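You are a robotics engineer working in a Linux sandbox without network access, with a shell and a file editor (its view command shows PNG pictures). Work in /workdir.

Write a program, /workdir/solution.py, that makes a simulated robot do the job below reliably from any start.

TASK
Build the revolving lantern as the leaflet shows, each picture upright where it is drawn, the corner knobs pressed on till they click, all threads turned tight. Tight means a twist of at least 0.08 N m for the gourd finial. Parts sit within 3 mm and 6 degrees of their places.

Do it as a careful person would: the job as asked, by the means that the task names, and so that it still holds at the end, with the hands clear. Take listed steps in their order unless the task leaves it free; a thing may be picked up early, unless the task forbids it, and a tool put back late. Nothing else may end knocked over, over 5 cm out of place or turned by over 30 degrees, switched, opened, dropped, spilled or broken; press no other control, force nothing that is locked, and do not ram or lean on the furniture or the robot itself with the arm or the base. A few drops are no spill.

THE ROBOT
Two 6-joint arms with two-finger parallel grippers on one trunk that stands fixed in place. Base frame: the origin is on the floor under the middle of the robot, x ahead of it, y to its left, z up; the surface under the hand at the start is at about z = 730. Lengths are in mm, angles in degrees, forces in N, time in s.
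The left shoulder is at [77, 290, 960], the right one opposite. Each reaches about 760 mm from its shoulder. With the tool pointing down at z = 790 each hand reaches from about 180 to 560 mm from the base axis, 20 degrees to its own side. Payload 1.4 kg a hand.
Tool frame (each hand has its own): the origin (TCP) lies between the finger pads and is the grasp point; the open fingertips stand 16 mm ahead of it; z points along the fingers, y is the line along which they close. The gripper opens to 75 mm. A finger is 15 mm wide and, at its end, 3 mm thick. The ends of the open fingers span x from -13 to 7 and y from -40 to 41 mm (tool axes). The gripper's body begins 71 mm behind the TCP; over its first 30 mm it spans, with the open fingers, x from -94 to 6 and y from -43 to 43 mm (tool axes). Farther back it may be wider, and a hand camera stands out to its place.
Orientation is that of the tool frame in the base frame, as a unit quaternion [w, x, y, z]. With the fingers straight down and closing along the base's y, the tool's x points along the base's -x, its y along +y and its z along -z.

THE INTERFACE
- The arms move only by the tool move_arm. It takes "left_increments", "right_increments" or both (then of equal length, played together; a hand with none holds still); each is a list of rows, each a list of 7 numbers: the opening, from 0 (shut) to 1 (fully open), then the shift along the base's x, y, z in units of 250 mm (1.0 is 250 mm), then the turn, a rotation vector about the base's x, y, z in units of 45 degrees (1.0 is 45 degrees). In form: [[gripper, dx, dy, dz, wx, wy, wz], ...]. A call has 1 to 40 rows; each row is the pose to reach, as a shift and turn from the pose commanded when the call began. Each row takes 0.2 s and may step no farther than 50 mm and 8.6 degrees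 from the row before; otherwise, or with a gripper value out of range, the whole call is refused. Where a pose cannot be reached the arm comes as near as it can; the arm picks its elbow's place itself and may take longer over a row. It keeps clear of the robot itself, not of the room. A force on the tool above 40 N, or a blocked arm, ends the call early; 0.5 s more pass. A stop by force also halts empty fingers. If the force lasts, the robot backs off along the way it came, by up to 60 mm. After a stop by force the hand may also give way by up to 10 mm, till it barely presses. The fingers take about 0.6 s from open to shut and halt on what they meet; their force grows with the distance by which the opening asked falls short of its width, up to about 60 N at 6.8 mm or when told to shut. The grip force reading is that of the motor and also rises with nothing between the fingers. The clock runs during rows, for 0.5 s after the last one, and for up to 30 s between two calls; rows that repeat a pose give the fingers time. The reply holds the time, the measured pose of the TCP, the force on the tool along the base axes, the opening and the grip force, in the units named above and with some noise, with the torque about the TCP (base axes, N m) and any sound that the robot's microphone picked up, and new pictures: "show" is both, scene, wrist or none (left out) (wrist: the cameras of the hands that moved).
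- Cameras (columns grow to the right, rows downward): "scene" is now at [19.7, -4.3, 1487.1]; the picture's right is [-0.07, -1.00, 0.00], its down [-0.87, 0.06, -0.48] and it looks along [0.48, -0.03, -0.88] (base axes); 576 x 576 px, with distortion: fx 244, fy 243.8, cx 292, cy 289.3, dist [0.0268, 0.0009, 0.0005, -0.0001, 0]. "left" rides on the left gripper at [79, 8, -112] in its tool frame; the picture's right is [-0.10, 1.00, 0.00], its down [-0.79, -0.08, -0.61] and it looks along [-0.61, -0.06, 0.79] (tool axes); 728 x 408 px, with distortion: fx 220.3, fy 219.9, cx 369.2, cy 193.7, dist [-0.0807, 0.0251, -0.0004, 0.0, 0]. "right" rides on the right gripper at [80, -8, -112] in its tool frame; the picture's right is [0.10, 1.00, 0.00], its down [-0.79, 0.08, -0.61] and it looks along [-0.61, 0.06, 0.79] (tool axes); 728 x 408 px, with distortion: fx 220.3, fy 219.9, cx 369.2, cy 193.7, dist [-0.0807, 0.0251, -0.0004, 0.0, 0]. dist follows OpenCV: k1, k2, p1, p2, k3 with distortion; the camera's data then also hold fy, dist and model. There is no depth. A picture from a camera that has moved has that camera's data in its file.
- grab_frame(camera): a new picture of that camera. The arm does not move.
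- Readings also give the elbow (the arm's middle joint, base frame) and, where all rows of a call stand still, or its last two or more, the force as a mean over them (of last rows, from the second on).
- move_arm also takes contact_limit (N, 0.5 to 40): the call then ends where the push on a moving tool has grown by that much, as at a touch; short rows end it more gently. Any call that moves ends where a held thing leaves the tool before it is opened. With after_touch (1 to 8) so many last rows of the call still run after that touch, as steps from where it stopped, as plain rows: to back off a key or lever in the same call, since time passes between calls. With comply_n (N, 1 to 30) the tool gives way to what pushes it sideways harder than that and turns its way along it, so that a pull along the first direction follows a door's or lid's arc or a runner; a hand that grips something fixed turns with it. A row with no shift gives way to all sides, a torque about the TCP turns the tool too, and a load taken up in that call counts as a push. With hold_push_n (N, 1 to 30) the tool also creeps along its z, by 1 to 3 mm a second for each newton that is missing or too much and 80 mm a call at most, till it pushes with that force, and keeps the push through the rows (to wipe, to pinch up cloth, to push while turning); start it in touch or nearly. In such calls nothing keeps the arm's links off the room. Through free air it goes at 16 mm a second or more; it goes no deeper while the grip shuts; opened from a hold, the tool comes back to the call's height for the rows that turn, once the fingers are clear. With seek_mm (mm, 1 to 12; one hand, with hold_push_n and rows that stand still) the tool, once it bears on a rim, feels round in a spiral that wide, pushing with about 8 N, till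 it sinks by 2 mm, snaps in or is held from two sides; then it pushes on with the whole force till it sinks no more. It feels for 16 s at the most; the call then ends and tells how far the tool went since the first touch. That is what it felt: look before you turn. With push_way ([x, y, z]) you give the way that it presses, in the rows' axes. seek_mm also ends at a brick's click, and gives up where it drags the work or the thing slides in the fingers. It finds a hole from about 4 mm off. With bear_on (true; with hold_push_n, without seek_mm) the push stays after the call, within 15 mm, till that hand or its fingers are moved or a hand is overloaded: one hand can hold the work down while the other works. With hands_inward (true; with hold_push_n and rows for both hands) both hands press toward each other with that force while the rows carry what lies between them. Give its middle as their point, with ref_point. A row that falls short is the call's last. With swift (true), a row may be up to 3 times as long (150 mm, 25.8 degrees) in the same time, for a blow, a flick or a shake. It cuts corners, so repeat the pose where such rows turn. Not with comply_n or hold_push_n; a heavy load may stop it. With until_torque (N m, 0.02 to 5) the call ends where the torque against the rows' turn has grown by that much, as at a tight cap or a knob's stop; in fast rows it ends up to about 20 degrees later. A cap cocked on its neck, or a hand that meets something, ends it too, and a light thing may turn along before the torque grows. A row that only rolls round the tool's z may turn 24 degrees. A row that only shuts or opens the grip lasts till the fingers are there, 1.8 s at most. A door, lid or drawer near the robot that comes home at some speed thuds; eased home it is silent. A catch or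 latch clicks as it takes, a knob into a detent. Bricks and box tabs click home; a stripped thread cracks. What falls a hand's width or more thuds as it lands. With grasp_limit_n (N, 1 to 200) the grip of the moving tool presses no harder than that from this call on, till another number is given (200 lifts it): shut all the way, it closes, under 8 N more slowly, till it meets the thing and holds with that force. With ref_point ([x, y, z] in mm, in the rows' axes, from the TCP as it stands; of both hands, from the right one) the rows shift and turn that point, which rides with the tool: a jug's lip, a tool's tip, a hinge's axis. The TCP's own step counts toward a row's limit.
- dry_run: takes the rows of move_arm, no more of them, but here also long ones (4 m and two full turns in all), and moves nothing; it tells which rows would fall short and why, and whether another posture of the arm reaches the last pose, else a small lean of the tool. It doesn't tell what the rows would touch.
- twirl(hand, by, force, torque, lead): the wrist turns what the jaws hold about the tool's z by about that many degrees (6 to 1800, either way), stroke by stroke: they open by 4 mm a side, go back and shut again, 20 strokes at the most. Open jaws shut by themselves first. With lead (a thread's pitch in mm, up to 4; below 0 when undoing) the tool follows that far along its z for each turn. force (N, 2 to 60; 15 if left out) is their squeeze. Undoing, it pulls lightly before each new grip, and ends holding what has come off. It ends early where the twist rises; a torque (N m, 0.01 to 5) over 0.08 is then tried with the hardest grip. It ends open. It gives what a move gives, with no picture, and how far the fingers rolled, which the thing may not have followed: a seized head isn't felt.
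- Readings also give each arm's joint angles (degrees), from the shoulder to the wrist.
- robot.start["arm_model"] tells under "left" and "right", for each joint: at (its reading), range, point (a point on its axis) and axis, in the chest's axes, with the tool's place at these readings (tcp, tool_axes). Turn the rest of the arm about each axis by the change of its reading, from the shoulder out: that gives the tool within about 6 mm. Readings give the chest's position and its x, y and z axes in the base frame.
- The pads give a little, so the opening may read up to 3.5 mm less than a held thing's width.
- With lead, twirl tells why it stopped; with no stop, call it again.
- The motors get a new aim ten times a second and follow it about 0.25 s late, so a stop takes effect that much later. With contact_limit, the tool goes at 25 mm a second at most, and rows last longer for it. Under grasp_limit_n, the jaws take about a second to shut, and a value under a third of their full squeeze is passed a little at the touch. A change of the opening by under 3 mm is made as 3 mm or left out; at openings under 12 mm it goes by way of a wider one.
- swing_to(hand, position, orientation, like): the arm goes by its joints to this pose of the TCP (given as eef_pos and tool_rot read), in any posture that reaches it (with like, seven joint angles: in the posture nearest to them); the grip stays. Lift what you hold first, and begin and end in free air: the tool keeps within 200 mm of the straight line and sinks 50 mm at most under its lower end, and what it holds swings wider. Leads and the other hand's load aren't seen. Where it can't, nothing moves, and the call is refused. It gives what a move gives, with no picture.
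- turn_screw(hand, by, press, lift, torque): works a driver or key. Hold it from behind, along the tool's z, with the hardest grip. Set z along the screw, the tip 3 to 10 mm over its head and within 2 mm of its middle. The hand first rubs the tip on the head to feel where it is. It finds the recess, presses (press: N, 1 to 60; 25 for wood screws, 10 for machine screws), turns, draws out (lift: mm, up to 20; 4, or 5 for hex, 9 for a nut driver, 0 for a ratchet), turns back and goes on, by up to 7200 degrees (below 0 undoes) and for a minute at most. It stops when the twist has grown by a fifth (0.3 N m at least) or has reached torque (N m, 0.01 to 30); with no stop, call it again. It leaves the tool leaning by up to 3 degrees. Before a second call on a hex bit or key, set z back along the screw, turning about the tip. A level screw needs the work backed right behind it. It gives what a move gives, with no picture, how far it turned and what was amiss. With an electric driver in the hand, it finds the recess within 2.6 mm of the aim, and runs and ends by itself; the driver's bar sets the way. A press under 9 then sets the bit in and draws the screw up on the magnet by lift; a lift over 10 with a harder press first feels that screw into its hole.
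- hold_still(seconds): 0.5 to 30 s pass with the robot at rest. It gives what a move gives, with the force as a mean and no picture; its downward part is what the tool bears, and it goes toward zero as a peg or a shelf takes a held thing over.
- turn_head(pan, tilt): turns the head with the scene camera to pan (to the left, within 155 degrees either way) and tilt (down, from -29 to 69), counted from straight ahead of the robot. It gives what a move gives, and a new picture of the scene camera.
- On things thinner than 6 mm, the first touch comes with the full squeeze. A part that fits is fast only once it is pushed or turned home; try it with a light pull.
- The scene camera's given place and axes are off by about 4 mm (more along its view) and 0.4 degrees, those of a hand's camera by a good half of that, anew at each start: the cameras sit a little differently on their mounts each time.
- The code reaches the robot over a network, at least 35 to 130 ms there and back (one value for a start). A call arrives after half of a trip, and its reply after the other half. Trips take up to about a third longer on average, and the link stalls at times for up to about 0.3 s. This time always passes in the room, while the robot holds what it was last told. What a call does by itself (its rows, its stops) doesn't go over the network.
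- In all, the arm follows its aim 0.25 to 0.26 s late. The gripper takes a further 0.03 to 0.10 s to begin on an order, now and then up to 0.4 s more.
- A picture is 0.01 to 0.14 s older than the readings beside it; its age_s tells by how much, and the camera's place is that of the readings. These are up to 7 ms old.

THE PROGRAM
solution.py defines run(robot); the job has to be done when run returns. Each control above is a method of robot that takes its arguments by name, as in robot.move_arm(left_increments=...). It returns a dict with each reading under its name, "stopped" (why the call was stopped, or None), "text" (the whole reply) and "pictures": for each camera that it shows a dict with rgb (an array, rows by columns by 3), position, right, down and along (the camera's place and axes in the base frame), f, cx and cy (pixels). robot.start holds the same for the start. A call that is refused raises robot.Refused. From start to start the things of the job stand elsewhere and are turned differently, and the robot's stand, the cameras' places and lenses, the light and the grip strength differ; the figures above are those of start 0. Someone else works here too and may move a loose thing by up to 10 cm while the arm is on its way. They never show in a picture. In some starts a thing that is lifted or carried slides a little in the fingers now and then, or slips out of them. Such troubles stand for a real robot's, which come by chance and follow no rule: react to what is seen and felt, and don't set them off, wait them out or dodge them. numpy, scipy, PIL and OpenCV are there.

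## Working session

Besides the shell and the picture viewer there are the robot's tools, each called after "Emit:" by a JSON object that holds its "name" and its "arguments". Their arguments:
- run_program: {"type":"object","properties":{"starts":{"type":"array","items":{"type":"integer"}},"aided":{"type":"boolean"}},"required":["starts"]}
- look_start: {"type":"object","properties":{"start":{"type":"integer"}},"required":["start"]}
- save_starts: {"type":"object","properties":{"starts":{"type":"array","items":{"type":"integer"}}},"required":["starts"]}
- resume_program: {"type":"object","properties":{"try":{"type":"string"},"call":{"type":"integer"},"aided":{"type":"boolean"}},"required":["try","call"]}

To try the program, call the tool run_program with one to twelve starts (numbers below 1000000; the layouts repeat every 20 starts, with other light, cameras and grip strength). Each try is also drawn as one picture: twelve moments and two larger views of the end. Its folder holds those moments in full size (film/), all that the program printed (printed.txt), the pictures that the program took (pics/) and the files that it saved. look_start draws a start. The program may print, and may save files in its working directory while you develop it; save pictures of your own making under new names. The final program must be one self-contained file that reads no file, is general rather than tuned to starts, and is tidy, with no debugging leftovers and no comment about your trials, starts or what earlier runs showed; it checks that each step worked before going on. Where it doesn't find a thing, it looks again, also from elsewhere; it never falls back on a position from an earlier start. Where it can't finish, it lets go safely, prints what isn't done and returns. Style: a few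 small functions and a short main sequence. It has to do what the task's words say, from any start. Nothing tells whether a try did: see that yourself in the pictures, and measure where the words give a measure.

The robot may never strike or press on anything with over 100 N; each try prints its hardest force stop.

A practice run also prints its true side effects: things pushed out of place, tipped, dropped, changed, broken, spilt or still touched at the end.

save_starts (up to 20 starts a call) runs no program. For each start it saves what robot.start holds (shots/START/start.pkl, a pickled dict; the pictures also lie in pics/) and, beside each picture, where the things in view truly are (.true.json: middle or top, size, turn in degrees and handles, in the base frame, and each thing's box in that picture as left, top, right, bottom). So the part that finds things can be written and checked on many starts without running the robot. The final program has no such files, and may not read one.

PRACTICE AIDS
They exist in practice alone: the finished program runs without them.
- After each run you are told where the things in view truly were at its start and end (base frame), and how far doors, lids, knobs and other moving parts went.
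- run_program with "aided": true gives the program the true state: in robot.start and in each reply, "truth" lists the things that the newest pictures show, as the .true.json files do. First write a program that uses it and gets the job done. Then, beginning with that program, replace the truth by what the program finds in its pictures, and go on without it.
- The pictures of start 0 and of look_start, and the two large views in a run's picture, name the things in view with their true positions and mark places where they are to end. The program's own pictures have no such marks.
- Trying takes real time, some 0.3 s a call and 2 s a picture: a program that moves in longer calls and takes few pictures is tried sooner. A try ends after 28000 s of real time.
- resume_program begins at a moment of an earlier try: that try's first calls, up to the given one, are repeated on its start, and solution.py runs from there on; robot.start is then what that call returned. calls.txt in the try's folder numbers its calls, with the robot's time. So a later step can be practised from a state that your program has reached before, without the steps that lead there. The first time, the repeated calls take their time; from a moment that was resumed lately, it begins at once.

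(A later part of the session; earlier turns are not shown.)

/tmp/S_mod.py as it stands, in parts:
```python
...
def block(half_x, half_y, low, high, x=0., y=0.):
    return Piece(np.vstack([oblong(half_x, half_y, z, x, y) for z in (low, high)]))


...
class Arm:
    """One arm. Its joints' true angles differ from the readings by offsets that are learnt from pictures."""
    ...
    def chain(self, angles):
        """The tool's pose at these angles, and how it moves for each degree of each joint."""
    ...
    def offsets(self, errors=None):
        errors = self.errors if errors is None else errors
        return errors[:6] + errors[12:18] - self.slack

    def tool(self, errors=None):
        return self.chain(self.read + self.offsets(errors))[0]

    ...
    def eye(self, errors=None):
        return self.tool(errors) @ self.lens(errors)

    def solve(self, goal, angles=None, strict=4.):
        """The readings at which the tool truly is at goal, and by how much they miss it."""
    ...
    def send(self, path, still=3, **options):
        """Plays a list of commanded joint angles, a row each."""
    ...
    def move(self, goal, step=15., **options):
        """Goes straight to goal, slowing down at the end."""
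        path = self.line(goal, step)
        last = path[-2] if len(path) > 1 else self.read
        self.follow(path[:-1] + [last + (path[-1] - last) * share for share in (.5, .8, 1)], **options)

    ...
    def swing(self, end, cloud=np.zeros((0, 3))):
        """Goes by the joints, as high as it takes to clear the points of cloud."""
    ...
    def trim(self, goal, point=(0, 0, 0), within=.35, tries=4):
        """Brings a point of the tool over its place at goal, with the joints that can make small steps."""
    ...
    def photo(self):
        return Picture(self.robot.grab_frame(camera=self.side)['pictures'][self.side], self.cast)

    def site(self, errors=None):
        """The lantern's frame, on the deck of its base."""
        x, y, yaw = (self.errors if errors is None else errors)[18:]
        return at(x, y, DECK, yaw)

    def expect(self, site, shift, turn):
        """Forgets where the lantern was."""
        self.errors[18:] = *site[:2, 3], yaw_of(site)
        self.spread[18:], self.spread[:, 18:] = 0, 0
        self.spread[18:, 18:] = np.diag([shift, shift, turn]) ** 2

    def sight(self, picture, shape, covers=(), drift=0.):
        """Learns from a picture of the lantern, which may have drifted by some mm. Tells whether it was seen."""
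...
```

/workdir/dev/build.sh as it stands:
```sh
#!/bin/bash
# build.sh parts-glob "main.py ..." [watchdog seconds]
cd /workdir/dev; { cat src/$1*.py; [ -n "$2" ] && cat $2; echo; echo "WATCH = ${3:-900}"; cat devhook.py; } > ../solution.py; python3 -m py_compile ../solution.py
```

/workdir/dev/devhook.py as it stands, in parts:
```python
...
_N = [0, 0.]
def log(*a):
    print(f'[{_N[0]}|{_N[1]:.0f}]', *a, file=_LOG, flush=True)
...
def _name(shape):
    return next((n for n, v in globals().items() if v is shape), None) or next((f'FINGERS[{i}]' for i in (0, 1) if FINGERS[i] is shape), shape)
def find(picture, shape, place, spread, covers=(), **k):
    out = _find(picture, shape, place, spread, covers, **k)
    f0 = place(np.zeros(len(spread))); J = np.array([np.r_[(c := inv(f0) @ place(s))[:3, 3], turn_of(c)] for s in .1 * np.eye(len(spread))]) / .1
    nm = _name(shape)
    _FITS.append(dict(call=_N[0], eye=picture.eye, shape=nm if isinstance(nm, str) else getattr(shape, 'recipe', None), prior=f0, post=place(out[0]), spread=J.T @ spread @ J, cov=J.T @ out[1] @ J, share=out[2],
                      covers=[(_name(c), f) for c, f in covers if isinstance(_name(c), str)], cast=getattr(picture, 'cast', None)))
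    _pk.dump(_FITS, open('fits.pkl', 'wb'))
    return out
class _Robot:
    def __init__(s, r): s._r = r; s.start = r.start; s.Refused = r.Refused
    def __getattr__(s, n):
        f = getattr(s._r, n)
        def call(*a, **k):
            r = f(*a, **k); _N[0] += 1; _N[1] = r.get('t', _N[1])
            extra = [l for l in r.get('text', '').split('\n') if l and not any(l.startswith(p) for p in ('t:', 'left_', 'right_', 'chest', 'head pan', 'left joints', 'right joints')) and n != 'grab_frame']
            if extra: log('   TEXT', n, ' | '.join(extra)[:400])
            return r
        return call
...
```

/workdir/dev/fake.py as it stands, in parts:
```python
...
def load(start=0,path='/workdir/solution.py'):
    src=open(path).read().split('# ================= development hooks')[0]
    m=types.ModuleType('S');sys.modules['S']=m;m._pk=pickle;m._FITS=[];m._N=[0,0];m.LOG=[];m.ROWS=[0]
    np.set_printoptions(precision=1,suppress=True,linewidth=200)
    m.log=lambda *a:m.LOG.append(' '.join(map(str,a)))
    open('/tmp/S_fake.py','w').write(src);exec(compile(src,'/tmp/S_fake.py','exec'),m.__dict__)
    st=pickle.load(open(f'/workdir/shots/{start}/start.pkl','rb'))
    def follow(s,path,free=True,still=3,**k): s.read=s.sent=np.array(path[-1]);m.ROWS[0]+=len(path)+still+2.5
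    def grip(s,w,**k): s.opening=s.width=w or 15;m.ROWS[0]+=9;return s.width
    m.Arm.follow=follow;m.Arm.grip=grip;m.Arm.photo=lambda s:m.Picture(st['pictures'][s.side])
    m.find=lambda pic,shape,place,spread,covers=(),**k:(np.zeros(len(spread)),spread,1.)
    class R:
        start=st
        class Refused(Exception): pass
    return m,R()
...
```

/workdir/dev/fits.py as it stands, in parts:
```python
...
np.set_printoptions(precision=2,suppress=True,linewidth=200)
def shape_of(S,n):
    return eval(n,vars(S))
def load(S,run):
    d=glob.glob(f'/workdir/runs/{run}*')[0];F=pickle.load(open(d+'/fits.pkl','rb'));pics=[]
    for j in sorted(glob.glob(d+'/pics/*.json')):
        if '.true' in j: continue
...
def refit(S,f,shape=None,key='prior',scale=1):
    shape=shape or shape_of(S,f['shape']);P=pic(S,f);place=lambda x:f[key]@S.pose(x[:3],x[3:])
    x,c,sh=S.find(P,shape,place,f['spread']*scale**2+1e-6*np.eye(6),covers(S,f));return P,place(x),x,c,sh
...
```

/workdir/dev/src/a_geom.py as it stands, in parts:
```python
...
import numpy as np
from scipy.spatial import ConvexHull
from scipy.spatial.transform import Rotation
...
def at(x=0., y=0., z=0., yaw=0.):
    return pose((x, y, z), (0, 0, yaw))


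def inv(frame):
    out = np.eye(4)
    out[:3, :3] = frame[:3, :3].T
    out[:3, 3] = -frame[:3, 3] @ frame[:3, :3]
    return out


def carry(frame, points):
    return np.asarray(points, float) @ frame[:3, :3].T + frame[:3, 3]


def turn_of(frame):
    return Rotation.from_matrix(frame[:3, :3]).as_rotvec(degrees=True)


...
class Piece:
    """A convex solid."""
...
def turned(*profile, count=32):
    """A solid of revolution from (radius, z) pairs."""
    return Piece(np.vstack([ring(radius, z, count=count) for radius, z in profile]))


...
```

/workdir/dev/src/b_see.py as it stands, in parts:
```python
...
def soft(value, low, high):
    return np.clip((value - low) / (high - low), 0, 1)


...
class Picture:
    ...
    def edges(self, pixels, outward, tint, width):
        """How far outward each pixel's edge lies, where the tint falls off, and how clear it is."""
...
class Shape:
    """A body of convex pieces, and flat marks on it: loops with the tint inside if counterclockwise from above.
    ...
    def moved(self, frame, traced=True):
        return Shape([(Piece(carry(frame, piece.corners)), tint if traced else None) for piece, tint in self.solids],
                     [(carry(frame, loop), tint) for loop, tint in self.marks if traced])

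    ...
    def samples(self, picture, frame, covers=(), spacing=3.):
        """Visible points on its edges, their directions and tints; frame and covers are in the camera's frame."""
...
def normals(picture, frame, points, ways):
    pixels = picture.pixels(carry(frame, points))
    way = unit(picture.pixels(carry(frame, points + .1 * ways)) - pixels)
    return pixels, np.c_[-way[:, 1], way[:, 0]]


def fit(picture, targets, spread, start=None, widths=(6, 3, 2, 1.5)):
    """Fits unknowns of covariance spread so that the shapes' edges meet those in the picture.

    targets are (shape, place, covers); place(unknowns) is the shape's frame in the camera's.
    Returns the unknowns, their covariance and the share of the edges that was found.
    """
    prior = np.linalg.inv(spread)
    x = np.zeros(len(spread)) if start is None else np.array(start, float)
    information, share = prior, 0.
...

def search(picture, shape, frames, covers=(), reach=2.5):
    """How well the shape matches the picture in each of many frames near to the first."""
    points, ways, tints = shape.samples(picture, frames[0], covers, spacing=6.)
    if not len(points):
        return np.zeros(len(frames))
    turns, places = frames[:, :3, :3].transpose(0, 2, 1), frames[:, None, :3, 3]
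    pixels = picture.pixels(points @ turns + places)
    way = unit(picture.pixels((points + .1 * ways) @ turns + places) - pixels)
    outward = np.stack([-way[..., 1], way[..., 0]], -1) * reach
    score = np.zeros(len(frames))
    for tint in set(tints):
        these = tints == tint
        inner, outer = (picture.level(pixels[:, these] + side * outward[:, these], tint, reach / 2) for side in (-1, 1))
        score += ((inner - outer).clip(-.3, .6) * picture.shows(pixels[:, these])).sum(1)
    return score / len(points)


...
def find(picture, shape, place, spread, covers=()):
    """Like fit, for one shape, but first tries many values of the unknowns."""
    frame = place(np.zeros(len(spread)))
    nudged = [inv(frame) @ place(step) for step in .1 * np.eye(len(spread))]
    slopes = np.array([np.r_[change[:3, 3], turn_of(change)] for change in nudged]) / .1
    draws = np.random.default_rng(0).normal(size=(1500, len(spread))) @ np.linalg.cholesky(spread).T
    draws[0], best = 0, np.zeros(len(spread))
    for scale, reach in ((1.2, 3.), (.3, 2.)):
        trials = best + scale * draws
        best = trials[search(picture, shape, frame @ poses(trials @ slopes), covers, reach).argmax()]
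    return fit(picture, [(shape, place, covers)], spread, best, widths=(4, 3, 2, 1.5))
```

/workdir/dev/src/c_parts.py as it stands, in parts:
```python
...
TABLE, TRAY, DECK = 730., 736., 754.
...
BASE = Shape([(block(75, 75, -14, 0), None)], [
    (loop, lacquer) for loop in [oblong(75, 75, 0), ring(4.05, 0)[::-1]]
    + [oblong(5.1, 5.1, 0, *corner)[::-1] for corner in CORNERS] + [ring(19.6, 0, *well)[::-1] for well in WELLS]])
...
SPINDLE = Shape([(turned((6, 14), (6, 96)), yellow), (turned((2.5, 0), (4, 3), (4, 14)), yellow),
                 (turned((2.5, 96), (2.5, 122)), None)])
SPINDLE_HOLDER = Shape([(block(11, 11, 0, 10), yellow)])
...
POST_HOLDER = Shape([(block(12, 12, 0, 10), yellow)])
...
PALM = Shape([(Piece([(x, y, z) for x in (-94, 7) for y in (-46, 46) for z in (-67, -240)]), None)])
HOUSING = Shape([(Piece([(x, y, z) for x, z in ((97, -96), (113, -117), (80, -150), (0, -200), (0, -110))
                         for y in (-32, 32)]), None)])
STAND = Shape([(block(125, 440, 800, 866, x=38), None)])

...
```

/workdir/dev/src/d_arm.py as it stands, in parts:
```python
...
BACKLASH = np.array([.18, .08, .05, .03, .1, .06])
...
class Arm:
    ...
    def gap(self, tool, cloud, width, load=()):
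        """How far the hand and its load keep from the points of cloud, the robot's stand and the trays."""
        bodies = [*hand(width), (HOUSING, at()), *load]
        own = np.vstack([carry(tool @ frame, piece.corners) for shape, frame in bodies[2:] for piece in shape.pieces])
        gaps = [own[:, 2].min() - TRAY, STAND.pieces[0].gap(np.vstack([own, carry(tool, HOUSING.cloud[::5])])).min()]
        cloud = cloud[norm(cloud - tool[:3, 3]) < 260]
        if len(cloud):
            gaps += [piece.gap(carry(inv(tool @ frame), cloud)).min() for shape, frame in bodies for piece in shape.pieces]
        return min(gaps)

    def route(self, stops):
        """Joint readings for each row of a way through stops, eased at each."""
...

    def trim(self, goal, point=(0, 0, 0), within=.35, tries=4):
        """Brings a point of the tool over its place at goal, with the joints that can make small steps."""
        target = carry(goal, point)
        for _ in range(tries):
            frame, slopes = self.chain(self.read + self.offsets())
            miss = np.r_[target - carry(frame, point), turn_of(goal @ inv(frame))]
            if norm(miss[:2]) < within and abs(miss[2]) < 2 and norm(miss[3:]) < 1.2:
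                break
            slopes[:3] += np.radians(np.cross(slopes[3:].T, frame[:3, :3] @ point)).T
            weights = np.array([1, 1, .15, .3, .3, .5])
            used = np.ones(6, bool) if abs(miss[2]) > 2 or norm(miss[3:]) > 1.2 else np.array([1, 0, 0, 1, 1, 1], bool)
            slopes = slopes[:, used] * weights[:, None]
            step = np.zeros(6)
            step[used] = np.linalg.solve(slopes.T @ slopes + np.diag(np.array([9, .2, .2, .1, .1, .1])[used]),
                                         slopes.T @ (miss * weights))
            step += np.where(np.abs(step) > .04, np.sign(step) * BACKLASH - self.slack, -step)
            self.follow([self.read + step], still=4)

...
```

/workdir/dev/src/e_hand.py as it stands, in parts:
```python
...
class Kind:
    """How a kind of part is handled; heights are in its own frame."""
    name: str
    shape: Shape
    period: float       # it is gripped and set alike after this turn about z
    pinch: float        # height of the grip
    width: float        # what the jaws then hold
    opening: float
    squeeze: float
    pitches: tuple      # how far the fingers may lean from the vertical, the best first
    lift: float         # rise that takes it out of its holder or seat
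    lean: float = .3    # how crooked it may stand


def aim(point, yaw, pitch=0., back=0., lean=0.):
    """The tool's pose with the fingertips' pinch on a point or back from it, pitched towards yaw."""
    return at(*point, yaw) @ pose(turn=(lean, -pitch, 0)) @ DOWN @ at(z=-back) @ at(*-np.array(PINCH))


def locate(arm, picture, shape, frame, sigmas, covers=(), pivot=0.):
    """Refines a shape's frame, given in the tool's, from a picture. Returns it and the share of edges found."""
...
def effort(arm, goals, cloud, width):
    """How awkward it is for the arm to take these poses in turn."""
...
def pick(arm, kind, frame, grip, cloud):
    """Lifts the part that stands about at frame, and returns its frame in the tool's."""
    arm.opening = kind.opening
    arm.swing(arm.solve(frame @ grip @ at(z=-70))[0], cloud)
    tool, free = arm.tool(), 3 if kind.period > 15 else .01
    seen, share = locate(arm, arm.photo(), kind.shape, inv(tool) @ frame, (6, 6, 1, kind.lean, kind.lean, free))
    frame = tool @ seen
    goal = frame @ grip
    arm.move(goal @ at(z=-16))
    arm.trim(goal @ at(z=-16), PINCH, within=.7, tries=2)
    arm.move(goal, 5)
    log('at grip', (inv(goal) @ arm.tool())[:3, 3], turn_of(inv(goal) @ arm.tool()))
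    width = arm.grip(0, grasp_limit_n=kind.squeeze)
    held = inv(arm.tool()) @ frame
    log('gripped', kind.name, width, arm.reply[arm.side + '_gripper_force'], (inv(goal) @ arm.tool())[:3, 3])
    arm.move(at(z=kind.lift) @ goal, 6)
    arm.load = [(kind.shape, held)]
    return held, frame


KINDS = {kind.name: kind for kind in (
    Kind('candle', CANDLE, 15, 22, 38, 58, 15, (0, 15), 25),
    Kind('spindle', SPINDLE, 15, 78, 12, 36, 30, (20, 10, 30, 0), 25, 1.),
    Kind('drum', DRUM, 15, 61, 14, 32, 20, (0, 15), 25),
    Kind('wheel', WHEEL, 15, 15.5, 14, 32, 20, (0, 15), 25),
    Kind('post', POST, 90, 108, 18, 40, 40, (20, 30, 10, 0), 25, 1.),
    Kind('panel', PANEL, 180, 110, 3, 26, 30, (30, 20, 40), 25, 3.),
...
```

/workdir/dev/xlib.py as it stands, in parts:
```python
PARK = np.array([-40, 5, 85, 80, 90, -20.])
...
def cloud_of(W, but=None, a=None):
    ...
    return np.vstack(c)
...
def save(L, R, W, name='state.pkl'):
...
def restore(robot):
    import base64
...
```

View /tmp/a.png

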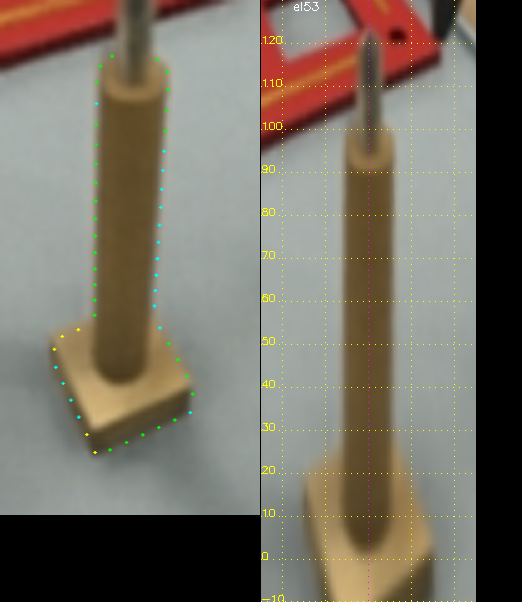

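```bash
cd /workdir/dev; python3 - <<'E'
p='src/b_see.py';s=open(p).read()
i=s.index("def fit(");j=s.index("def search(")
s=s[:i]+'''def fit(picture, shape, place, spread, start, covers=(), widths=(4, 3, 2, 1.5)):
    """Fits unknowns of covariance spread so that the shape's edges meet those in the picture.

    place(unknowns) is the shape's frame in the camera's. Blur may shift all edges of a tint a little in or out.
    Returns the unknowns, their covariance and the share of the edges that was found.
    """
    points, ways, tints = shape.samples(picture, place(start), covers)
    if len(points) < 8:
        return start, spread, 0.
    count, kinds = len(start), list(dict.fromkeys(tints))
    swell = np.array([tints == tint for tint in kinds], float).T
    prior = block_diag(np.linalg.inv(spread), np.eye(len(kinds)) / .25 ** 2)
    x = np.r_[start, np.zeros(len(kinds))]
    for width in widths:
        pixels, outward = normals(picture, place(x[:count]), points, ways)
        shift, weight = np.zeros(len(pixels)), np.zeros(len(pixels))
        for tint in kinds:
            these = tints == tint
            shift[these], weight[these] = picture.edges(pixels[these], outward[these], tint, width)
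        shift -= swell @ x[count:]
        nudged = np.array([picture.pixels(carry(place(x[:count] + step), points)) for step in .01 * np.eye(count)])
        slopes = np.c_[((nudged - pixels) * outward).sum(-1).T / .01, swell]
        step = np.zeros(len(x))
        for scale in np.geomspace(width / 2, width / 5, 4):
            trust = weight / (1 + ((shift - slopes @ step) / scale) ** 2) / max(scale, .6) ** 2
            information = prior + slopes.T @ (slopes * trust[:, None])
            step = np.linalg.solve(information, slopes.T @ (trust * shift) - prior @ x)
        x = x + step
    share = np.mean((np.abs(shift - slopes @ step) < .8) & (weight > .25))
    return x[:count], np.linalg.inv(information)[:count, :count], share


'''+s[j:]
s=s.replace("return fit(picture, [(shape, place, covers)], spread, best, widths=(4, 3, 2, 1.5))","return fit(picture, shape, place, spread, best, covers)")
open(p,'w').write(s)
p='src/a_geom.py';s=open(p).read()
s=s.replace("from scipy.spatial import ConvexHull","from scipy.linalg import block_diag\nfrom scipy.spatial import ConvexHull")
open(p,'w').write(s)
p='src/c_parts.py';s=open(p).read()
s=s.replace("(6, 96)","(6, 99)").replace("turned((2.5, 96), (2.5, 122))","turned((2.7, 99), (2.7, 117), (1, 122))")
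open(p,'w').write(s)
p='src/e_hand.py';s=open(p).read()
s=s.replace("    lean: float = .3    # how crooked it may stand\n","    lean: float = .3    # how crooked it may stand\n    holder: Shape = Shape([])\n")
s=s.replace("tool, free = arm.tool(), 3 if kind.period > 15 else .01","tool, free = arm.tool(), 3 if kind.period > 15 or kind.holder.solids else .01")
s=s.replace("arm.photo(), kind.shape, inv(tool)","arm.photo(), kind.shape + kind.holder, inv(tool)")
s=s.replace("(20, 10, 30, 0), 25, 1.)","(20, 10, 30, 0), 25, 1., SPINDLE_HOLDER)").replace("(20, 30, 10, 0), 25, 1.)","(20, 30, 10, 0), 25, 1., POST_HOLDER)")
s=s.replace("KINDS = {",'''def regard(arm, kind, held, lantern, sigmas):
    """Looks at the lantern and at the part in the hand, and returns that part's frame in the tool's."""
    picture = arm.photo()
    held, share = locate(arm, picture, kind.shape, held, sigmas, pivot=kind.pinch)
    arm.load = [(kind.shape, held)]
    arm.sight(picture, lantern, arm.load, drift=.5)
    return held


def place(arm, kind, held, seat, depth, lantern, cloud):
    """Sets the held part into its seat, which it enters depth above its end."""
    def goal(rise):
        return arm.site() @ at(z=rise) @ seat @ inv(held)

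    arm.swing(arm.solve(goal(depth + 28))[0], cloud)
    arm.move(goal(depth + 9), 7)
    for sigmas in ((1.5, 1.5, 1.5, 1.5, 1.5, 1.5), (.3, .3, .3, .3, .3, .3)):
        held = regard(arm, kind, held, lantern, sigmas)
        log('off', (inv(arm.site() @ seat) @ arm.tool() @ held)[:3, 3], turn_of(inv(arm.site() @ seat) @ arm.tool() @ held))
        arm.move(goal(depth + 4), 3)
        arm.trim(goal(depth + 4), held[:3, 3])
        log('trimmed', (inv(arm.site() @ seat) @ arm.tool() @ held)[:3, 3], turn_of(inv(arm.site() @ seat) @ arm.tool() @ held))
    arm.move(goal(-2), 2, free=False)
    log('down', (inv(arm.site() @ seat) @ arm.tool() @ held)[:3, 3], turn_of(inv(arm.site() @ seat) @ arm.tool() @ held))
    return held


KINDS = {''')
open(p,'w').write(s)
p='devhook.py';s=open(p).read()
s=s.replace("class _Robot:","""_note = Arm.note; _WR = []
def _n(s, r):
    _note(s, r); _WR.append((_N[0], s.side, s.sent.copy(), s.read.copy(), s.chain(s.read)[1], np.r_[r[s.side + '_ft_force'], r[s.side + '_ft_torque']])); _pk.dump(_WR, open('wrench.pkl', 'wb'))
Arm.note = _n
class _Robot:""")
s=s.replace("shape=nm if isinstance(nm, str) else getattr(shape, 'recipe', None)","shape=nm if isinstance(nm, str) else 'LANTERN' if len(spread) > 6 else 'PART', solids=[(p.corners, t and t.__name__) for p, t in shape.solids], marks=[(l, t.__name__) for l, t in shape.marks]")
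s=s.replace("covers=[(_name(c), f) for c, f in covers if isinstance(_name(c), str)], cast=getattr(picture, 'cast', None)","covers=[(_name(c) if isinstance(_name(c), str) else [p.corners for p in c.pieces], f) for c, f in covers]")
open(p,'w').write(s)
p='fits.py';s=open(p).read()
s=s.replace("""def shape_of(S,n):
    return eval(n,vars(S))""","""def shape_of(S,n):
    if isinstance(n,dict):
        if n['shape'] not in ('LANTERN','PART'): return eval(n['shape'],vars(S))
        return S.Shape([(S.Piece(c),t and getattr(S,t)) for c,t in n['solids']],[(l,getattr(S,t)) for l,t in n['marks']])
    return eval(n,vars(S)) if isinstance(n,str) else S.Shape([(S.Piece(c),None) for c in n])""").replace("shape_of(S,f['shape'])","shape_of(S,f)")
open(p,'w').write(s)
E
cat >> xlib.py <<'E'
def plan(a, kind, frame, seat, depth, cloud):
    opts = []
    yaws = np.arange(0, 360, max(kind.period, 30))
    for i, pitch in enumerate(kind.pitches):
        gs = [aim((0, 0, kind.pinch), y, pitch) for y in yaws]
        e1 = [effort(a, [frame @ g @ at(z=-70), frame @ g, at(z=kind.lift) @ frame @ g], cloud, kind.opening) for g in gs]
        e2 = [effort(a, [a.site() @ at(z=h) @ seat @ g for h in (depth + 28, 0)], cloud, kind.opening) for g in gs]
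        opts.append((i * 3 + min(e1) + min(e2), pitch, yaws[np.argmin(e1)], yaws[np.argmin(e2)]))
    b = min(opts); log('plan', kind.name, np.array(b))
    return aim((0, 0, kind.pinch), b[2], b[1]), seat @ at(yaw=b[3] - b[2])
def offs(a, seat, held):
    f = inv(a.site() @ seat) @ a.tool() @ held; return np.r_[f[:3, 3], turn_of(f)]
E
cat > x5.py <<'E'
def run(robot):
    L, R, W = restore(robot); lantern = BASE
    jobs = [('candle0', at(33, 0, -13), 13), ('candle1', at(-33, 0, -13), 13), ('spindle0', at(0, 0, -14), 14), ('drum0', at(0, 0, 35), 23), ('wheel0', at(0, 0, 99), 9),
            ('post0', at(60, -60, -14), 14), ('post1', at(60, 60, -14), 14), ('post2', at(-60, -60, -14), 14), ('post3', at(-60, 60, -14), 14)]
    for name, seat, depth in jobs[:3] + jobs[5:7]:
        k, frame = W.pop(name); kind = KINDS[k]; a, o = (R, L) if frame[1, 3] < 0 else (L, R); log('=====', name)
        cloud = np.vstack([cloud_of(W), carry(a.site(), lantern.cloud)])
        if name == 'post0': R.swing(PARK, cloud); L.expect(L.site(), 2, 1)
        grip, seat = plan(a, kind, frame, seat, depth, cloud)
        held, frame = pick(a, kind, frame, grip, np.vstack([cloud, carry(frame, kind.shape.cloud)]))
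        held = place(a, kind, held, seat, depth, lantern, cloud)
        for z in (-6, -10, -14):
            a.send([a.solve(at(z=-4) @ a.chain(a.sent + a.offsets())[0], a.sent)[0]], still=4); log('press', offs(a, seat, held), a.reply[a.side + '_ft_force'])
        h2 = regard(a, kind, held, lantern, (1, 1, 1, 1, 1, 1)); log('seen', offs(a, seat, h2))
        a.follow([a.read], free=False)
        a.load = []; a.grip(kind.opening); a.move(a.tool() @ at(z=-70)); lantern = lantern + kind.shape.moved(seat, False)
        pic = a.photo(); a.sight(pic, lantern, drift=1)
        locate(a, pic, kind.shape, inv(a.tool()) @ a.site() @ seat, (1, 1, 3, 1, 1, 1))
        save(L, R, W, f'state{_N[0]}.pkl')
E
./build.sh '[a-e]' "st.py xlib.py x5.py" 900; python3 fake.py 0 | grep -v -e off -e trimmed -e press -e down -e seen
```

```text
===== candle0
plan candle [103.4   0.   30.   30. ]
swing right 22 51 0 13
swing right 21 23 0 16
cpu 0.3557286262512207 sim 26.1Traceback (most recent call last):
  File "/workdir/dev/fake.py", line 20, in <module>
    try: m.run(r)
         ~~~~~^^^
  File "/tmp/S_fake.py", line 848, in run
    a.send([a.solve(at(z=-4) @ a.chain(a.sent + a.offsets())[0], a.sent)[0]], still=4); log('press', offs(a, seat, held), a.reply[a.side + '_ft_force'])
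    ~~~~~~^^^^^^^^^^^^^^^^^^^^^^^^^^^^^^^^^^^^^^^^^^^^^^^^^^^^^^^^^^^^^^^^^^^^^^^^^^^^
  File "/tmp/S_fake.py", line 498, in send
    self.note(self.robot.move_arm(**{self.side + '_increments': steps}, **options))
              ^^^^^^^^^^^^^^^^^^^
AttributeError: 'R' object has no attribute 'move_arm'
```

```bash
cd /workdir/dev; sed -i 's/    m.Arm.follow=follow;/    m.Arm.follow=follow;m.Arm.send=follow;/' fake.py; sed -i "s/Kind('candle', CANDLE, 15, 22,/Kind('candle', CANDLE, 15, 24,/" src/e_hand.py; ./build.sh '[a-e]' "st.py xlib.py x5.py" 900; python3 fake.py 0 | grep -v -e off -e trimmed -e press -e down -e seen -e SAVED | tr '\n' ';'
```

```text
===== candle0;plan candle [67.4  0.  30.  30. ];swing right 22 52 0 13;swing right 22 25 0 16;===== candle1;plan candle [ 68.1   0.  150.   60. ];swing right 22 46 0 13;swing right 22 25 0 14;===== spindle0;plan spindle [ 1.1 20.  60.  30. ];swing right 22 25 873 23;swing right 16 17 892 27;===== post0;swing right 22 24 923 24;plan post [  6.1  30.   90.  270. ];swing left 22 23 0 18;swing left 22 23 0 20;===== post1;plan post [ 3.2 20.  90.   0. ];swing left 18 19 945 25;swing left 22 23 0 13;cpu 2.0576975345611572 sim 194.9;
```

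Emit:
{"name": "resume_program", "arguments": {"try": "009_start0", "call": 35, "aided": true}}

```text
start 0: the program ran to its end; ended at 286 s after 97 calls; force stops 0; side effects: none; picture: runs/012_start0/film.png
truly, at the start (base frame, mm): lantern base middle [406.0, -85.0, 742.0], turned 6.0 degrees; bamboo post middle [246.0, 216.0, 816.0], turned -91.0 degrees; bamboo post middle [316.0, 215.0, 816.0], turned -91.0 degrees; bamboo post middle [386.0, 214.0, 816.0], turned -91.0 degrees; bamboo post middle [456.0, 213.0, 816.0], turned -91.0 degrees; red star panel middle [321.0, 325.0, 798.0], turned -91.0 degrees; yellow carp panel middle [460.0, 323.0, 798.0], turned -91.0 degrees; blue moon panel middle [251.0, 326.0, 798.0], turned -91.0 degrees; green lotus panel middle [390.0, 324.0, 798.0], turned -91.0 degrees; tin candle middle [260.0, -290.0, 749.0], turned -90.0 degrees; tin candle middle [260.0, -365.0, 749.0], turned -90.0 degrees; lantern spindle middle [260.0, -430.0, 797.0], turned -90.0 degrees; paper shadow drum middle [470.0, -300.0, 768.0], turned -90.0 degrees; foil vane wheel middle [357.0, -300.0, 744.0], turned -90.0 degrees; lantern roof middle [433.0, -445.0, 751.0], turned -90.0 degrees; corner knob middle [245.0, 158.0, 747.0], turned -91.0 degrees
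truly, at the end (base frame, mm): lantern base middle [344.0, -56.0, 742.0], turned 0.0 degrees; bamboo post middle [246.0, 216.0, 816.0], turned -91.0 degrees; bamboo post middle [316.0, 215.0, 816.0], turned -91.0 degrees; bamboo post middle [386.0, 214.0, 816.0], turned -91.0 degrees; bamboo post middle [456.0, 213.0, 816.0], turned -91.0 degrees; red star panel middle [321.0, 325.0, 798.0], turned -91.0 degrees; yellow carp panel middle [460.0, 323.0, 798.0], turned -91.0 degrees; blue moon panel middle [251.0, 326.0, 798.0], turned -91.0 degrees; green lotus panel middle [390.0, 324.0, 798.0], turned -91.0 degrees; tin candle middle [377.0, -55.0, 755.0], turned 0.0 degrees; tin candle middle [311.0, -57.0, 755.0], turned -90.0 degrees; lantern spindle middle [344.0, -56.0, 803.0], turned -35.0 degrees; paper shadow drum middle [470.0, -300.0, 768.0], turned -90.0 degrees; foil vane wheel middle [357.0, -300.0, 744.0], turned -90.0 degrees; lantern roof middle [433.0, -445.0, 751.0], turned -90.0 degrees; corner knob middle [245.0, 158.0, 747.0], turned -91.0 degrees
, cloud)
  File "solution.py", line 724, in place
    arm.swing(arm.solve(goal(depth + 28))[0], cloud)
    ~~~~~~~~~^^^^^^^^^^^^^^^^^^^^^^^^^^^^^^^^^^^^^^^
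  File "solution.py", line 585, in swing
    raise Trouble(f'{self.side} arm finds no free way')
<run_path>.Trouble: left arm finds no free way
```

```bash
cd /workdir; grep -v swing runs/012*/log.txt | sed -E 's/(sight [a-z]+ [0-9.]+) .*( +[-0-9.]+ +[-0-9.]+ +[-0-9.]+ *)\]/\1 \2/' | cut -c1-160 | grep -v '^ \['
```

```text
[0|0] ===== candle0
[0|0] plan candle [67.42  0.   30.   30.  ]
[2|94] locate 0.67 [ 2.06 -6.51  0.5   0.02 -0.02 -0.  ]
[6|102] at grip [ 0.59 -0.48  0.74] [0.23 0.09 0.04]
[7|105] gripped candle 36.5 12.8 [ 0.76 -0.65  1.52]
[11|115] locate 0.86 [-0.4  -0.54 -0.21  0.11 -0.49  0.05]
[11|115] sight right 0.86  339.72 -56.4    0.1 
[11|115] off [ 1.19  0.89 22.62] [ 0.17 -0.88  0.18]
[16|124] trimmed [-0.35  0.71 15.2 ] [-0.03 -0.32 -0.  ]
[17|124] locate 0.83 [ 0.07 -0.08  0.03 -0.   -0.07  0.  ]
[17|124] sight right 0.86  339.6  -56.25  -0.04
[17|124] off [ 0.4   1.2  15.05] [ 0.05 -0.48  0.12]
[22|132] trimmed [ 0.44  1.16 18.22] [-0.12 -0.24 -0.02]
[23|136] down [-0.53  1.46  1.48] [-0.01  0.09  0.17]
[24|138] press [-0.52  1.49  1.18  0.01  0.08  0.17] [0.1, 0.4, 6.6]
[25|140] press [-0.7   1.36  0.77 -0.03  0.12  0.17] [-0.2, -0.7, 8.5]
[26|141] press [-0.71  1.35  0.6  -0.03  0.13  0.17] [-0.3, 0.0, 10.5]
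[27|141] locate 0.87 [-0.04 -0.3   0.65 -0.57 -0.63  0.1 ]
[27|141] sight right 0.86  339.58 -56.12  -0.07
[27|141] seen [-0.96  0.52  2.15 -0.61 -0.45  0.27]
[31|148] sight right 0.86  339.38 -56.19   0.08
[31|148] locate 1.0 [-0.88 -0.1   4.53  0.04 -0.37 -0.  ]
[31|148] SAVED state31.pkl 148.3
[31|148] ===== candle1
[31|148] plan candle [ 68.15   0.   150.    60.  ]
[33|153] locate 0.97 [ 3.94 -6.01  0.46 -0.    0.   -0.  ]
[37|162] at grip [0.77 0.36 0.45] [-0.09  0.03  0.12]
[38|165] gripped candle 36.8 14.2 [1.12 1.09 1.58]
[42|174] locate 0.7 [-1.02 -0.49 -0.13  0.02 -0.85 -0.1 ]
[42|174] sight right 0.8  339.35 -56.36  -0.11
[42|174] off [-3.62 -2.4  21.21] [-0.18 -0.54  0.41]
[44|178] trimmed [ 0.15  0.19 16.75] [ 0.23 -0.39 -0.11]
[45|178] locate 0.72 [ 0.04 -0.04 -0.05  0.01 -0.03  0.  ]
[45|178] sight right 0.81  339.28 -56.57  -0.11
[45|178] off [-0.1   0.3  16.74] [ 0.23 -0.4  -0.13]
[48|184] trimmed [-0.08  0.1  16.75] [ 0.11 -0.35  0.13]
[49|187] down [ 0.29 -0.17  0.71] [ 0.06 -0.14  0.02]
[50|189] press [ 0.26 -0.14  0.5   0.08 -0.12  0.02] [-0.9, 0.2, 7.5]
[51|191] press [ 0.43 -0.3   0.1   0.04 -0.16  0.02] [-0.6, -0.4, 10.6]
[52|192] press [ 0.33 -0.24 -0.04  0.06 -0.14  0.02] [-1.7, -0.5, 11.6]
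[53|192] locate 0.7 [-0.   -0.04  0.08  0.33 -0.1   0.06]
[53|192] sight right 0.8  339.47 -56.35  -0.07
[53|192] seen [ 0.81  0.    0.88  0.51 -0.28 -0.01]
[57|199] sight right 0.74  339.52 -56.74  -0.04
[57|199] locate 0.95 [ 1.27 -0.33  4.07  0.21  0.77 -0.04]
[57|199] SAVED state57.pkl 199.0
[57|199] ===== spindle0
[57|199] plan spindle [ 1.1 20.  60.  30. ]
[59|206] locate 0.84 [ 5.44 -8.46 -0.51  0.28 -1.44 -1.05]
[63|214] at grip [ 1.38 -0.19  0.24] [-0.04  0.44  0.07]
[64|217] gripped spindle 11.0 26.3 [ 3.24 -0.07  1.16]
[68|229] locate 0.93 [ 0.18 -0.34 -0.51 -0.18  0.49  0.07]
[68|229] sight right 0.73  339.7  -56.67  -0.28
[68|229] off [ 0.25 -1.81 23.68] [-0.29  0.24  0.16]
[73|238] trimmed [-0.03 -0.42 17.56] [ 0.08 -0.05  0.02]
[74|238] locate 0.95 [ 0.01 -0.01 -0.02 -0.01 -0.03 -0.  ]
[74|238] sight right 0.73  339.68 -56.37  -0.35
[74|238] off [ 0.33 -0.66 17.63] [ 0.09 -0.07  0.03]
[79|246] trimmed [ 0.86  2.3  18.14] [ 0.6  -0.14  0.04]
[80|250] down [0.17 0.16 0.89] [ 0.2  -0.01  0.04]
[81|252] press [ 0.17  0.29  0.61  0.21 -0.    0.04] [-0.2, 0.4, 9.8]
[82|254] press [ 1.47  3.93  0.39  0.93 -0.26  0.03] [-0.6, 0.0, 9.5]
[83|255] press [ 2.03  5.64 -0.11  1.26 -0.37  0.03] [-2.4, -3.1, 12.1]
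[84|255] locate 0.84 [-0.27 -0.48 -0.59 -0.36  0.47  0.  ]
[84|255] sight right 0.67  339.79 -55.9   -0.4 
[84|255] seen [ 1.95  4.91  0.06  1.01 -0.02  0.13]
[88|262] sight right 0.76  340.46 -56.22  -0.41
[88|262] locate 0.78 [-0.    0.22  0.39  0.14  0.31  0.01]
[88|262] SAVED state88.pkl 261.9
[88|262] ===== post0
[89|267] plan post [  6.07  30.    90.   270.  ]
[90|272]    TEXT move_arm left hand out of reach, approached as far as the arm can: row 16 (row 16: the arm would meet the robot's body; short by 6.0 mm and 1.0
[91|272] locate 0.68 [-0.43  6.81  0.09  0.05  0.29 -0.69]
[92|273]    TEXT move_arm left hand out of reach, approached as far as the arm can: row 2 (row 2: the arm would meet the robot's body; short by 5.0 mm and 0.0 d
[95|280]    TEXT move_arm left hand out of reach, approached as far as the arm can: row 16 (row 16: the arm would meet the robot's body; short by 6.0 mm and 1.0
[95|280] at grip [-19.03  20.43 -56.34] [-4.16  6.73 -0.93]
[96|283] gripped post 0.0 19.9 [-19.15  20.42 -55.91]
[97|286] Traceback (most recent call last):
  File "solution.py", line 898, in run
    _run(_Robot(robot))
    ~~~~^^^^^^^^^^^^^^^
  File "solution.py", line 846, in run
    held = place(a, kind, held, seat, depth, lantern, cloud)
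  File "solution.py", line 724, in place
    ~~~~~~~~~^^^^^^^^^^^^^^^^^^^^^^^^^^^^^^^^^^^^^^^
    raise Trouble(f'{self.side} arm finds no free way')
<run_path>.Trouble: left arm finds no free way

[97|286] real 181.2526731491089 cpu 5.472836189
```

```bash
cd /workdir; grep -m2 "out of reach" runs/012*/log.txt | cut -c1-450; python3 - <<'E'
import pickle,numpy as np
np.set_printoptions(precision=2,suppress=True,linewidth=220)
W=pickle.load(open('runs/012_start0/wrench.pkl','rb'));p=None
for n,side,sent,read,J,w in W:
    Jr=J.copy();Jr[:3]=np.degrees(Jr[:3])/1000;tau=Jr.T@w
    if p is not None and (10<=n<=26 or 68<=n<=83): print(n,'dsent',sent-p[0],'dread',read-p[1],'err',sent-read,'tau',tau)
    p=sent,read
A=[(s-r,(np.r_[np.degrees(J[:3])/1000,J[3:]]).T@w) for run in ('011','012') for n,_,s,r,J,w in (pickle.load(open(f'runs/{run}_start0/wrench.pkl','rb')) if run=='012' else []) if n<89]
E=np.array([a for a,b in A]);T=np.array([b for a,b in A])
for j in range(6):
    k=np.polyfit(np.radians(E[:,j]),T[:,j],1);print(j,k,np.corrcoef(E[:,j],T[:,j])[0,1])
E
```

```text
[90|272]    TEXT move_arm left hand out of reach, approached as far as the arm can: row 16 (row 16: the arm would meet the robot's body; short by 6.0 mm and 1.0 degrees)
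[92|273]    TEXT move_arm left hand out of reach, approached as far as the arm can: row 2 (row 2: the arm would meet the robot's body; short by 5.0 mm and 0.0 degrees)
10 dsent [ 0.28  2.03  2.78 -4.32  0.15  0.59] dread [ 0.33  2.08  1.01 -3.28  0.09  0.1 ] err [ 0.41  1.28  0.62 -0.41  0.65  0.03] tau [-0.31 -1.49 -0.95 -0.04  0.03 -0.03]
12 dsent [-0.96  1.04 -2.05  1.1  -1.67  0.08] dread [-0.33  0.48  0.01  0.03 -0.29 -0.  ] err [-0.22  1.84 -1.45  0.66 -0.74  0.11] tau [ 0.27  0.45  1.65  1.36 -0.06  0.01]
13 dsent [ 0.32 -0.1   1.   -1.46  1.68  0.72] dread [ 0.1   0.59 -0.04 -0.13  0.2   0.  ] err [ 0.01  1.16 -0.41 -0.67  0.74  0.82] tau [-0.09  0.7   1.95  1.51  0.   -0.11]
14 dsent [ 0.1  -0.97 -0.04 -0.3   0.03  0.09] dread [ 0.13 -0.05 -0.05 -0.49  0.39  0.2 ] err [-0.02  0.24 -0.39 -0.49  0.38  0.71] tau [-0.16  0.54  0.94  0.6   0.03 -0.09]
15 dsent [ 0.13 -0.05 -0.05  1.28 -1.54 -0.56] dread [ 0.01 -0.03  0.02  0.14 -0.31 -0.1 ] err [ 0.09  0.22 -0.47  0.65 -0.85  0.25] tau [ 0.14 -0.06 -0.02 -0.01  0.    0.01]
16 dsent [ 0.01 -0.03  0.02 -0.6  -0.07 -0.1 ] dread [-0.04  0.01 -0.04 -0.05 -0.38 -0.  ] err [ 0.15  0.18 -0.41  0.1  -0.54  0.16] tau [ 0.03  0.24  0.49  0.34  0.04 -0.02]
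18 dsent [-0.67  0.04 -1.39  1.37 -0.38 -0.71] dread [-0.25 -0.   -0.69  0.81 -0.02 -0.1 ] err [-0.27  0.22 -1.1   0.66 -0.9  -0.46] tau [ 0.17  0.95  1.75  1.15 -0.01 -0.02]
19 dsent [ 0.38 -0.03  0.71  0.41  1.78  1.42] dread [ 0.16  0.02 -0.    0.69  0.22  0.5 ] err [-0.05  0.17 -0.39  0.39  0.67  0.47] tau [ 0.09 -0.   -0.1  -0.08 -0.06 -0.07]
20 dsent [ 0.16  0.02 -0.   -1.26  0.08 -1.24] dread [ 0.07  0.01 -0.01 -0.12  0.01 -0.3 ] err [ 0.04  0.18 -0.37 -0.76  0.73 -0.48] tau [-0.13  0.76  1.46  1.02 -0.02  0.05]
21 dsent [ 0.07  0.01 -0.01 -0.14  0.1  -0.05] dread [ 0.07 -0.01 -0.   -0.5   0.37  0.01] err [ 0.04  0.2  -0.39 -0.4   0.46 -0.53] tau [-0.19  0.23  0.16  0.06  0.02 -0.01]
22 dsent [ 0.07 -0.01 -0.    1.32 -1.73  0.59] dread [-0.01 -0.03 -0.02  0.2  -0.6   0.1 ] err [ 0.13  0.22 -0.36  0.73 -0.67 -0.04] tau [-0.32  0.34  0.27  0.04  0.22 -0.03]
23 dsent [-0.6   3.15  2.18 -4.56 -0.34 -0.69] dread [-0.24  1.91  0.96 -2.55 -0.28 -0.31] err [-0.24  1.46  0.86 -1.28 -0.73 -0.43] tau [-0.05 -1.68 -0.72  0.25  0.07  0.  ]
24 dsent [ 0.    0.46  0.15 -0.61  0.   -0.  ] dread [ 0.02  0.02  0.04 -0.07 -0.01  0.  ] err [-0.25  1.91  0.97 -1.82 -0.72 -0.43] tau [ 0.05 -2.6  -1.33  0.19 -0.02  0.06]
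25 dsent [ 0.    0.47  0.13 -0.6   0.   -0.  ] dread [-0.    0.06 -0.03 -0.   -0.    0.  ] err [-0.25  2.32  1.13 -2.42 -0.72 -0.43] tau [-0.22 -3.1  -1.29  0.55  0.04  0.02]
26 dsent [ 0.    0.48  0.12 -0.6   0.   -0.  ] dread [ 0.    0.02 -0.   -0.01  0.    0.  ] err [-0.25  2.78  1.25 -3.   -0.72 -0.43] tau [ 0.08 -3.91 -1.76  0.58 -0.08  0.  ]
69 dsent [ 0.25  0.42  0.76 -1.56  0.46  1.02] dread [ 0.24  0.45  1.05 -1.88  0.28  0.3 ] err [ 0.28  1.12  0.33 -0.51  0.53  0.58] tau [-0.45 -1.08 -1.06 -0.3   0.18 -0.1 ]
70 dsent [-0.36 -1.01 -0.57 -0.25 -0.56 -0.59] dread [-0.21 -0.06 -0.04 -0.   -0.09 -0.  ] err [ 0.14  0.17 -0.2  -0.75  0.06 -0.01] tau [-0.39  0.18  0.41  0.3   0.15 -0.05]
71 dsent [-0.21 -0.06 -0.04 -0.08 -0.09 -0.  ] dread [-0.01  0.   -0.01 -0.01  0.   -0.  ] err [-0.07  0.1  -0.23 -0.82 -0.03 -0.01] tau [-0.22  0.29  0.81  0.55  0.06 -0.03]
72 dsent [-0.01  0.   -0.01 -0.07  0.   -0.  ] dread [-0.01  0.    0.01 -0.19  0.01 -0.  ] err [-0.06  0.11 -0.25 -0.71 -0.03 -0.01] tau [-0.35  0.15  0.51  0.39  0.15 -0.06]
73 dsent [-0.01  0.    0.01  1.34  0.01 -0.  ] dread [-0.06 -0.02  0.02  0.23 -0.02  0.  ] err [-0.01  0.13 -0.26  0.41 -0.01 -0.01] tau [-0.25  0.44  0.55  0.2   0.12 -0.02]
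75 dsent [ 0.35  1.09 -1.08  0.34 -0.02  0.67] dread [ 0.19  0.04 -0.03 -0.04  0.    0.2 ] err [ 0.15  1.18 -1.31  0.79 -0.04  0.45] tau [ 0.13  0.54  1.76  1.17 -0.04 -0.09]
76 dsent [-0.26 -1.01  0.92 -1.62 -0.75 -1.25] dread [-0.1  -0.   -0.03 -0.22 -0.1  -0.3 ] err [-0.01  0.17 -0.36 -0.61 -0.69 -0.5 ] tau [ 0.1   0.22  0.21  0.11 -0.04  0.08]
77 dsent [-0.1  -0.   -0.03  1.51 -0.09  0.49] dread [-0.02 -0.02 -0.01  0.3  -0.09 -0.  ] err [-0.09  0.18 -0.38  0.6  -0.68 -0.02] tau [ 0.1   0.2   0.55  0.3  -0.02  0.05]
78 dsent [-0.02 -0.02 -0.01 -1.48  0.61 -0.  ] dread [-0.1   0.   -0.03 -0.04  0.1  -0.  ] err [-0.01  0.17 -0.36 -0.83 -0.17 -0.02] tau [ 0.11  0.23  0.72  0.51 -0.04  0.02]
79 dsent [-0.1   0.   -0.03 -0.11  0.1  -0.  ] dread [-0.    0.02 -0.03 -0.53  0.1   0.  ] err [-0.1   0.14 -0.36 -0.41 -0.17 -0.02] tau [ 0.12  0.06 -0.36 -0.29 -0.07  0.05]
80 dsent [ 0.06  3.49  2.52 -3.79  0.18  0.08] dread [-0.02  2.02  1.77 -3.23 -0.19 -0.  ] err [-0.02  1.62  0.39 -0.97  0.2   0.06] tau [ 0.14 -2.13 -1.4  -0.08 -0.06  0.02]
81 dsent [ 0.    0.51  0.34 -0.85  0.    0.  ] dread [ 0.04  0.05  0.01 -0.07 -0.02  0.  ] err [-0.07  2.08  0.72 -1.75  0.22  0.06] tau [ 0.12 -3.25 -2.34 -0.24 -0.04  0.04]
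82 dsent [ 0.    0.52  0.33 -0.85  0.    0.  ] dread [ 0.03  0.01  0.22 -0.99  0.23  0.09] err [-0.1   2.6   0.83 -1.61 -0.01 -0.04] tau [ 0.13 -3.12 -2.1  -0.14 -0.02  0.01]
83 dsent [ 0.    0.54  0.31 -0.85  0.    0.  ] dread [-0.04  0.07  0.11 -0.52 -0.03  0.01] err [-0.06  3.06  1.04 -1.94  0.02 -0.04] tau [-0.27 -3.64 -1.53  0.5   0.15 -0.08]
0 [-31.01  -0.03] -0.6502777866947804
1 [-53.47   0.1 ] -0.7726465825548053
2 [-78.77  -0.05] -0.8781398338070219
3 [1.63 0.21] 0.044542239322129744
4 [ 1.66 -0.  ] 0.14389770203806249
5 [-3.57 -0.01] -0.4935056141069059
```

```bash
cd /workdir/dev; python3 - <<'E'
p='src/c_parts.py';s=open(p).read()
s=s.replace("STAND = Shape([(block(125, 440, 800, 866, x=38), None)])","STAND = Shape([(block(125, 440, 800, 866, x=38), None)] + [(block(62, 62, 860, 1200, 66, y), None) for y in (300, -300)])")
open(p,'w').write(s)
p='src/d_arm.py';s=open(p).read()
s=s.replace("""        gaps = [own[:, 2].min() - TRAY, STAND.pieces[0].gap(np.vstack([own, carry(tool, HOUSING.cloud[::5])])).min()]
""","""        skin = np.vstack([own, carry(tool, HOUSING.cloud[::5]), carry(tool, PALM.cloud[::15])])
        gaps = [own[:, 2].min() - TRAY] + [piece.gap(skin).min() - 8 for piece in STAND.pieces]
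""")
s=s.replace("    def trim(",'''    def stoop(self, goal, sink=0., rise=20., step=4., axis=(0, 0, 1), gain=.8):
        """Comes onto goal from above, and on by sink, in one even move in which no joint has to break free late."""
        end = self.solve(goal, self.read)[0]
        heights = np.linspace(rise, 0, int(round(rise / step)) + 1)
        heights = np.r_[heights, np.linspace(0, -sink, int(np.ceil(sink / step)) + 1)[1:]]
        path = np.array([self.solve(at(*height * np.array(axis)) @ goal, end)[0] for height in heights])
        moves = end - path[0]
        ways = np.where(moves < -.3, -1, 1)
        path -= ways * np.maximum(.9 - moves * ways, 0) * soft(heights, rise * .3, rise)[:, None]
        path += ways * BACKLASH - self.slack
        back = np.array(self.route([self.read, path[0]]))
        back += np.where(path[0] > self.read, self.lead[1], self.lead[0])
        self.send([*back, *(path + np.where(ways > 0, self.lead[1], self.lead[0]))])
        if not sink:
            self.lead[(ways > 0).astype(int), range(6)] += gain * np.clip(path[-1] - self.read, -.6, .6)
        return path[-1] - self.read

    def trim(''')
open(p,'w').write(s)
E
cat > x6.py <<'E'
def run(robot):
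    L, R, W = restore(robot); rng = np.random.default_rng(1); cloud = cloud_of(W)
    for a, p, yaw, pitch in ((R, (340, -56, 850), 30, 20), (R, (340, -56, 860), 60, 0), (L, (400, -116, 860), 0, 30), (L, (280, 4, 860), -90, 20)):
        if a is L: R.swing(PARK, cloud)
        g0 = aim(p, yaw, pitch); pt = carry(inv(g0), np.array(p) - (0, 0, 80))
        a.swing(a.solve(at(z=20) @ g0)[0], cloud); log('=====', a.side, yaw, pitch)
        for rise, step in ((20, 4), (18, 6), (12, 3)):
            E = []
            for k in range(5):
                g = at(*rng.uniform(-1.5, 1.5, 2)) @ g0
                d = a.stoop(g, rise=rise, step=step); e = carry(a.tool(), pt) - carry(g, pt)
                log(rise, step, e, d, (a.sent - a.read))
        a.send([a.sent], still=5); log('   creep', carry(a.tool(), pt) - carry(g, pt) - e)
E
./build.sh '[a-e]' "st.py xlib.py x6.py" 600
```

```text
(no output)
```

Emit:
{"name": "resume_program", "arguments": {"try": "009_start0", "call": 35}}

```text
start 0: the program ran to its end; ended at 301 s after 70 calls; force stops 0; side effects: none; picture: runs/013_start0/film.png
truly, at the start (base frame, mm): lantern base middle [406.0, -85.0, 742.0], turned 6.0 degrees; bamboo post middle [246.0, 216.0, 816.0], turned -91.0 degrees; bamboo post middle [316.0, 215.0, 816.0], turned -91.0 degrees; bamboo post middle [386.0, 214.0, 816.0], turned -91.0 degrees; bamboo post middle [456.0, 213.0, 816.0], turned -91.0 degrees; red star panel middle [321.0, 325.0, 798.0], turned -91.0 degrees; yellow carp panel middle [460.0, 323.0, 798.0], turned -91.0 degrees; blue moon panel middle [251.0, 326.0, 798.0], turned -91.0 degrees; green lotus panel middle [390.0, 324.0, 798.0], turned -91.0 degrees; tin candle middle [260.0, -290.0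, 749.0], turned -90.0 degrees; tin candle middle [260.0, -365.0, 749.0], turned -90.0 degrees; lantern spindle middle [260.0, -430.0, 797.0], turned -90.0 degrees; paper shadow drum middle [470.0, -300.0, 768.0], turned -90.0 degrees; foil vane wheel middle [357.0, -300.0, 744.0], turned -90.0 degrees; lantern roof middle [433.0, -445.0, 751.0], turned -90.0 degrees; corner knob middle [245.0, 158.0, 747.0], turned -91.0 degrees
truly, at the end (base frame, mm): lantern base middle [344.0, -56.0, 742.0], turned 0.0 degrees; bamboo post middle [246.0, 216.0, 816.0], turned -91.0 degrees; bamboo post middle [316.0, 215.0, 816.0], turned -91.0 degrees; bamboo post middle [386.0, 214.0, 816.0], turned -91.0 degrees; bamboo post middle [456.0, 213.0, 816.0], turned -91.0 degrees; red star panel middle [321.0, 325.0, 798.0], turned -91.0 degrees; yellow carp panel middle [460.0, 323.0, 798.0], turned -91.0 degrees; blue moon panel middle [251.0, 326.0, 798.0], turned -91.0 degrees; green lotus panel middle [390.0, 324.0, 798.0], turned -91.0 degrees; tin candle middle [260.0, -290.0, 749.0], turned -90.0 degrees; tin candle middle [260.0, -365.0, 749.0], turned -90.0 degrees; lantern spindle middle [260.0, -430.0, 797.0], turned -90.0 degrees; paper shadow drum middle [470.0, -300.0, 768.0], turned -90.0 degrees; foil vane wheel middle [357.0, -300.0, 744.0], turned -90.0 degrees; lantern roof middle [433.0, -445.0, 751.0], turned -90.0 degrees; corner knob middle [245.0, 158.0, 747.0], turned -91.0 degrees
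```

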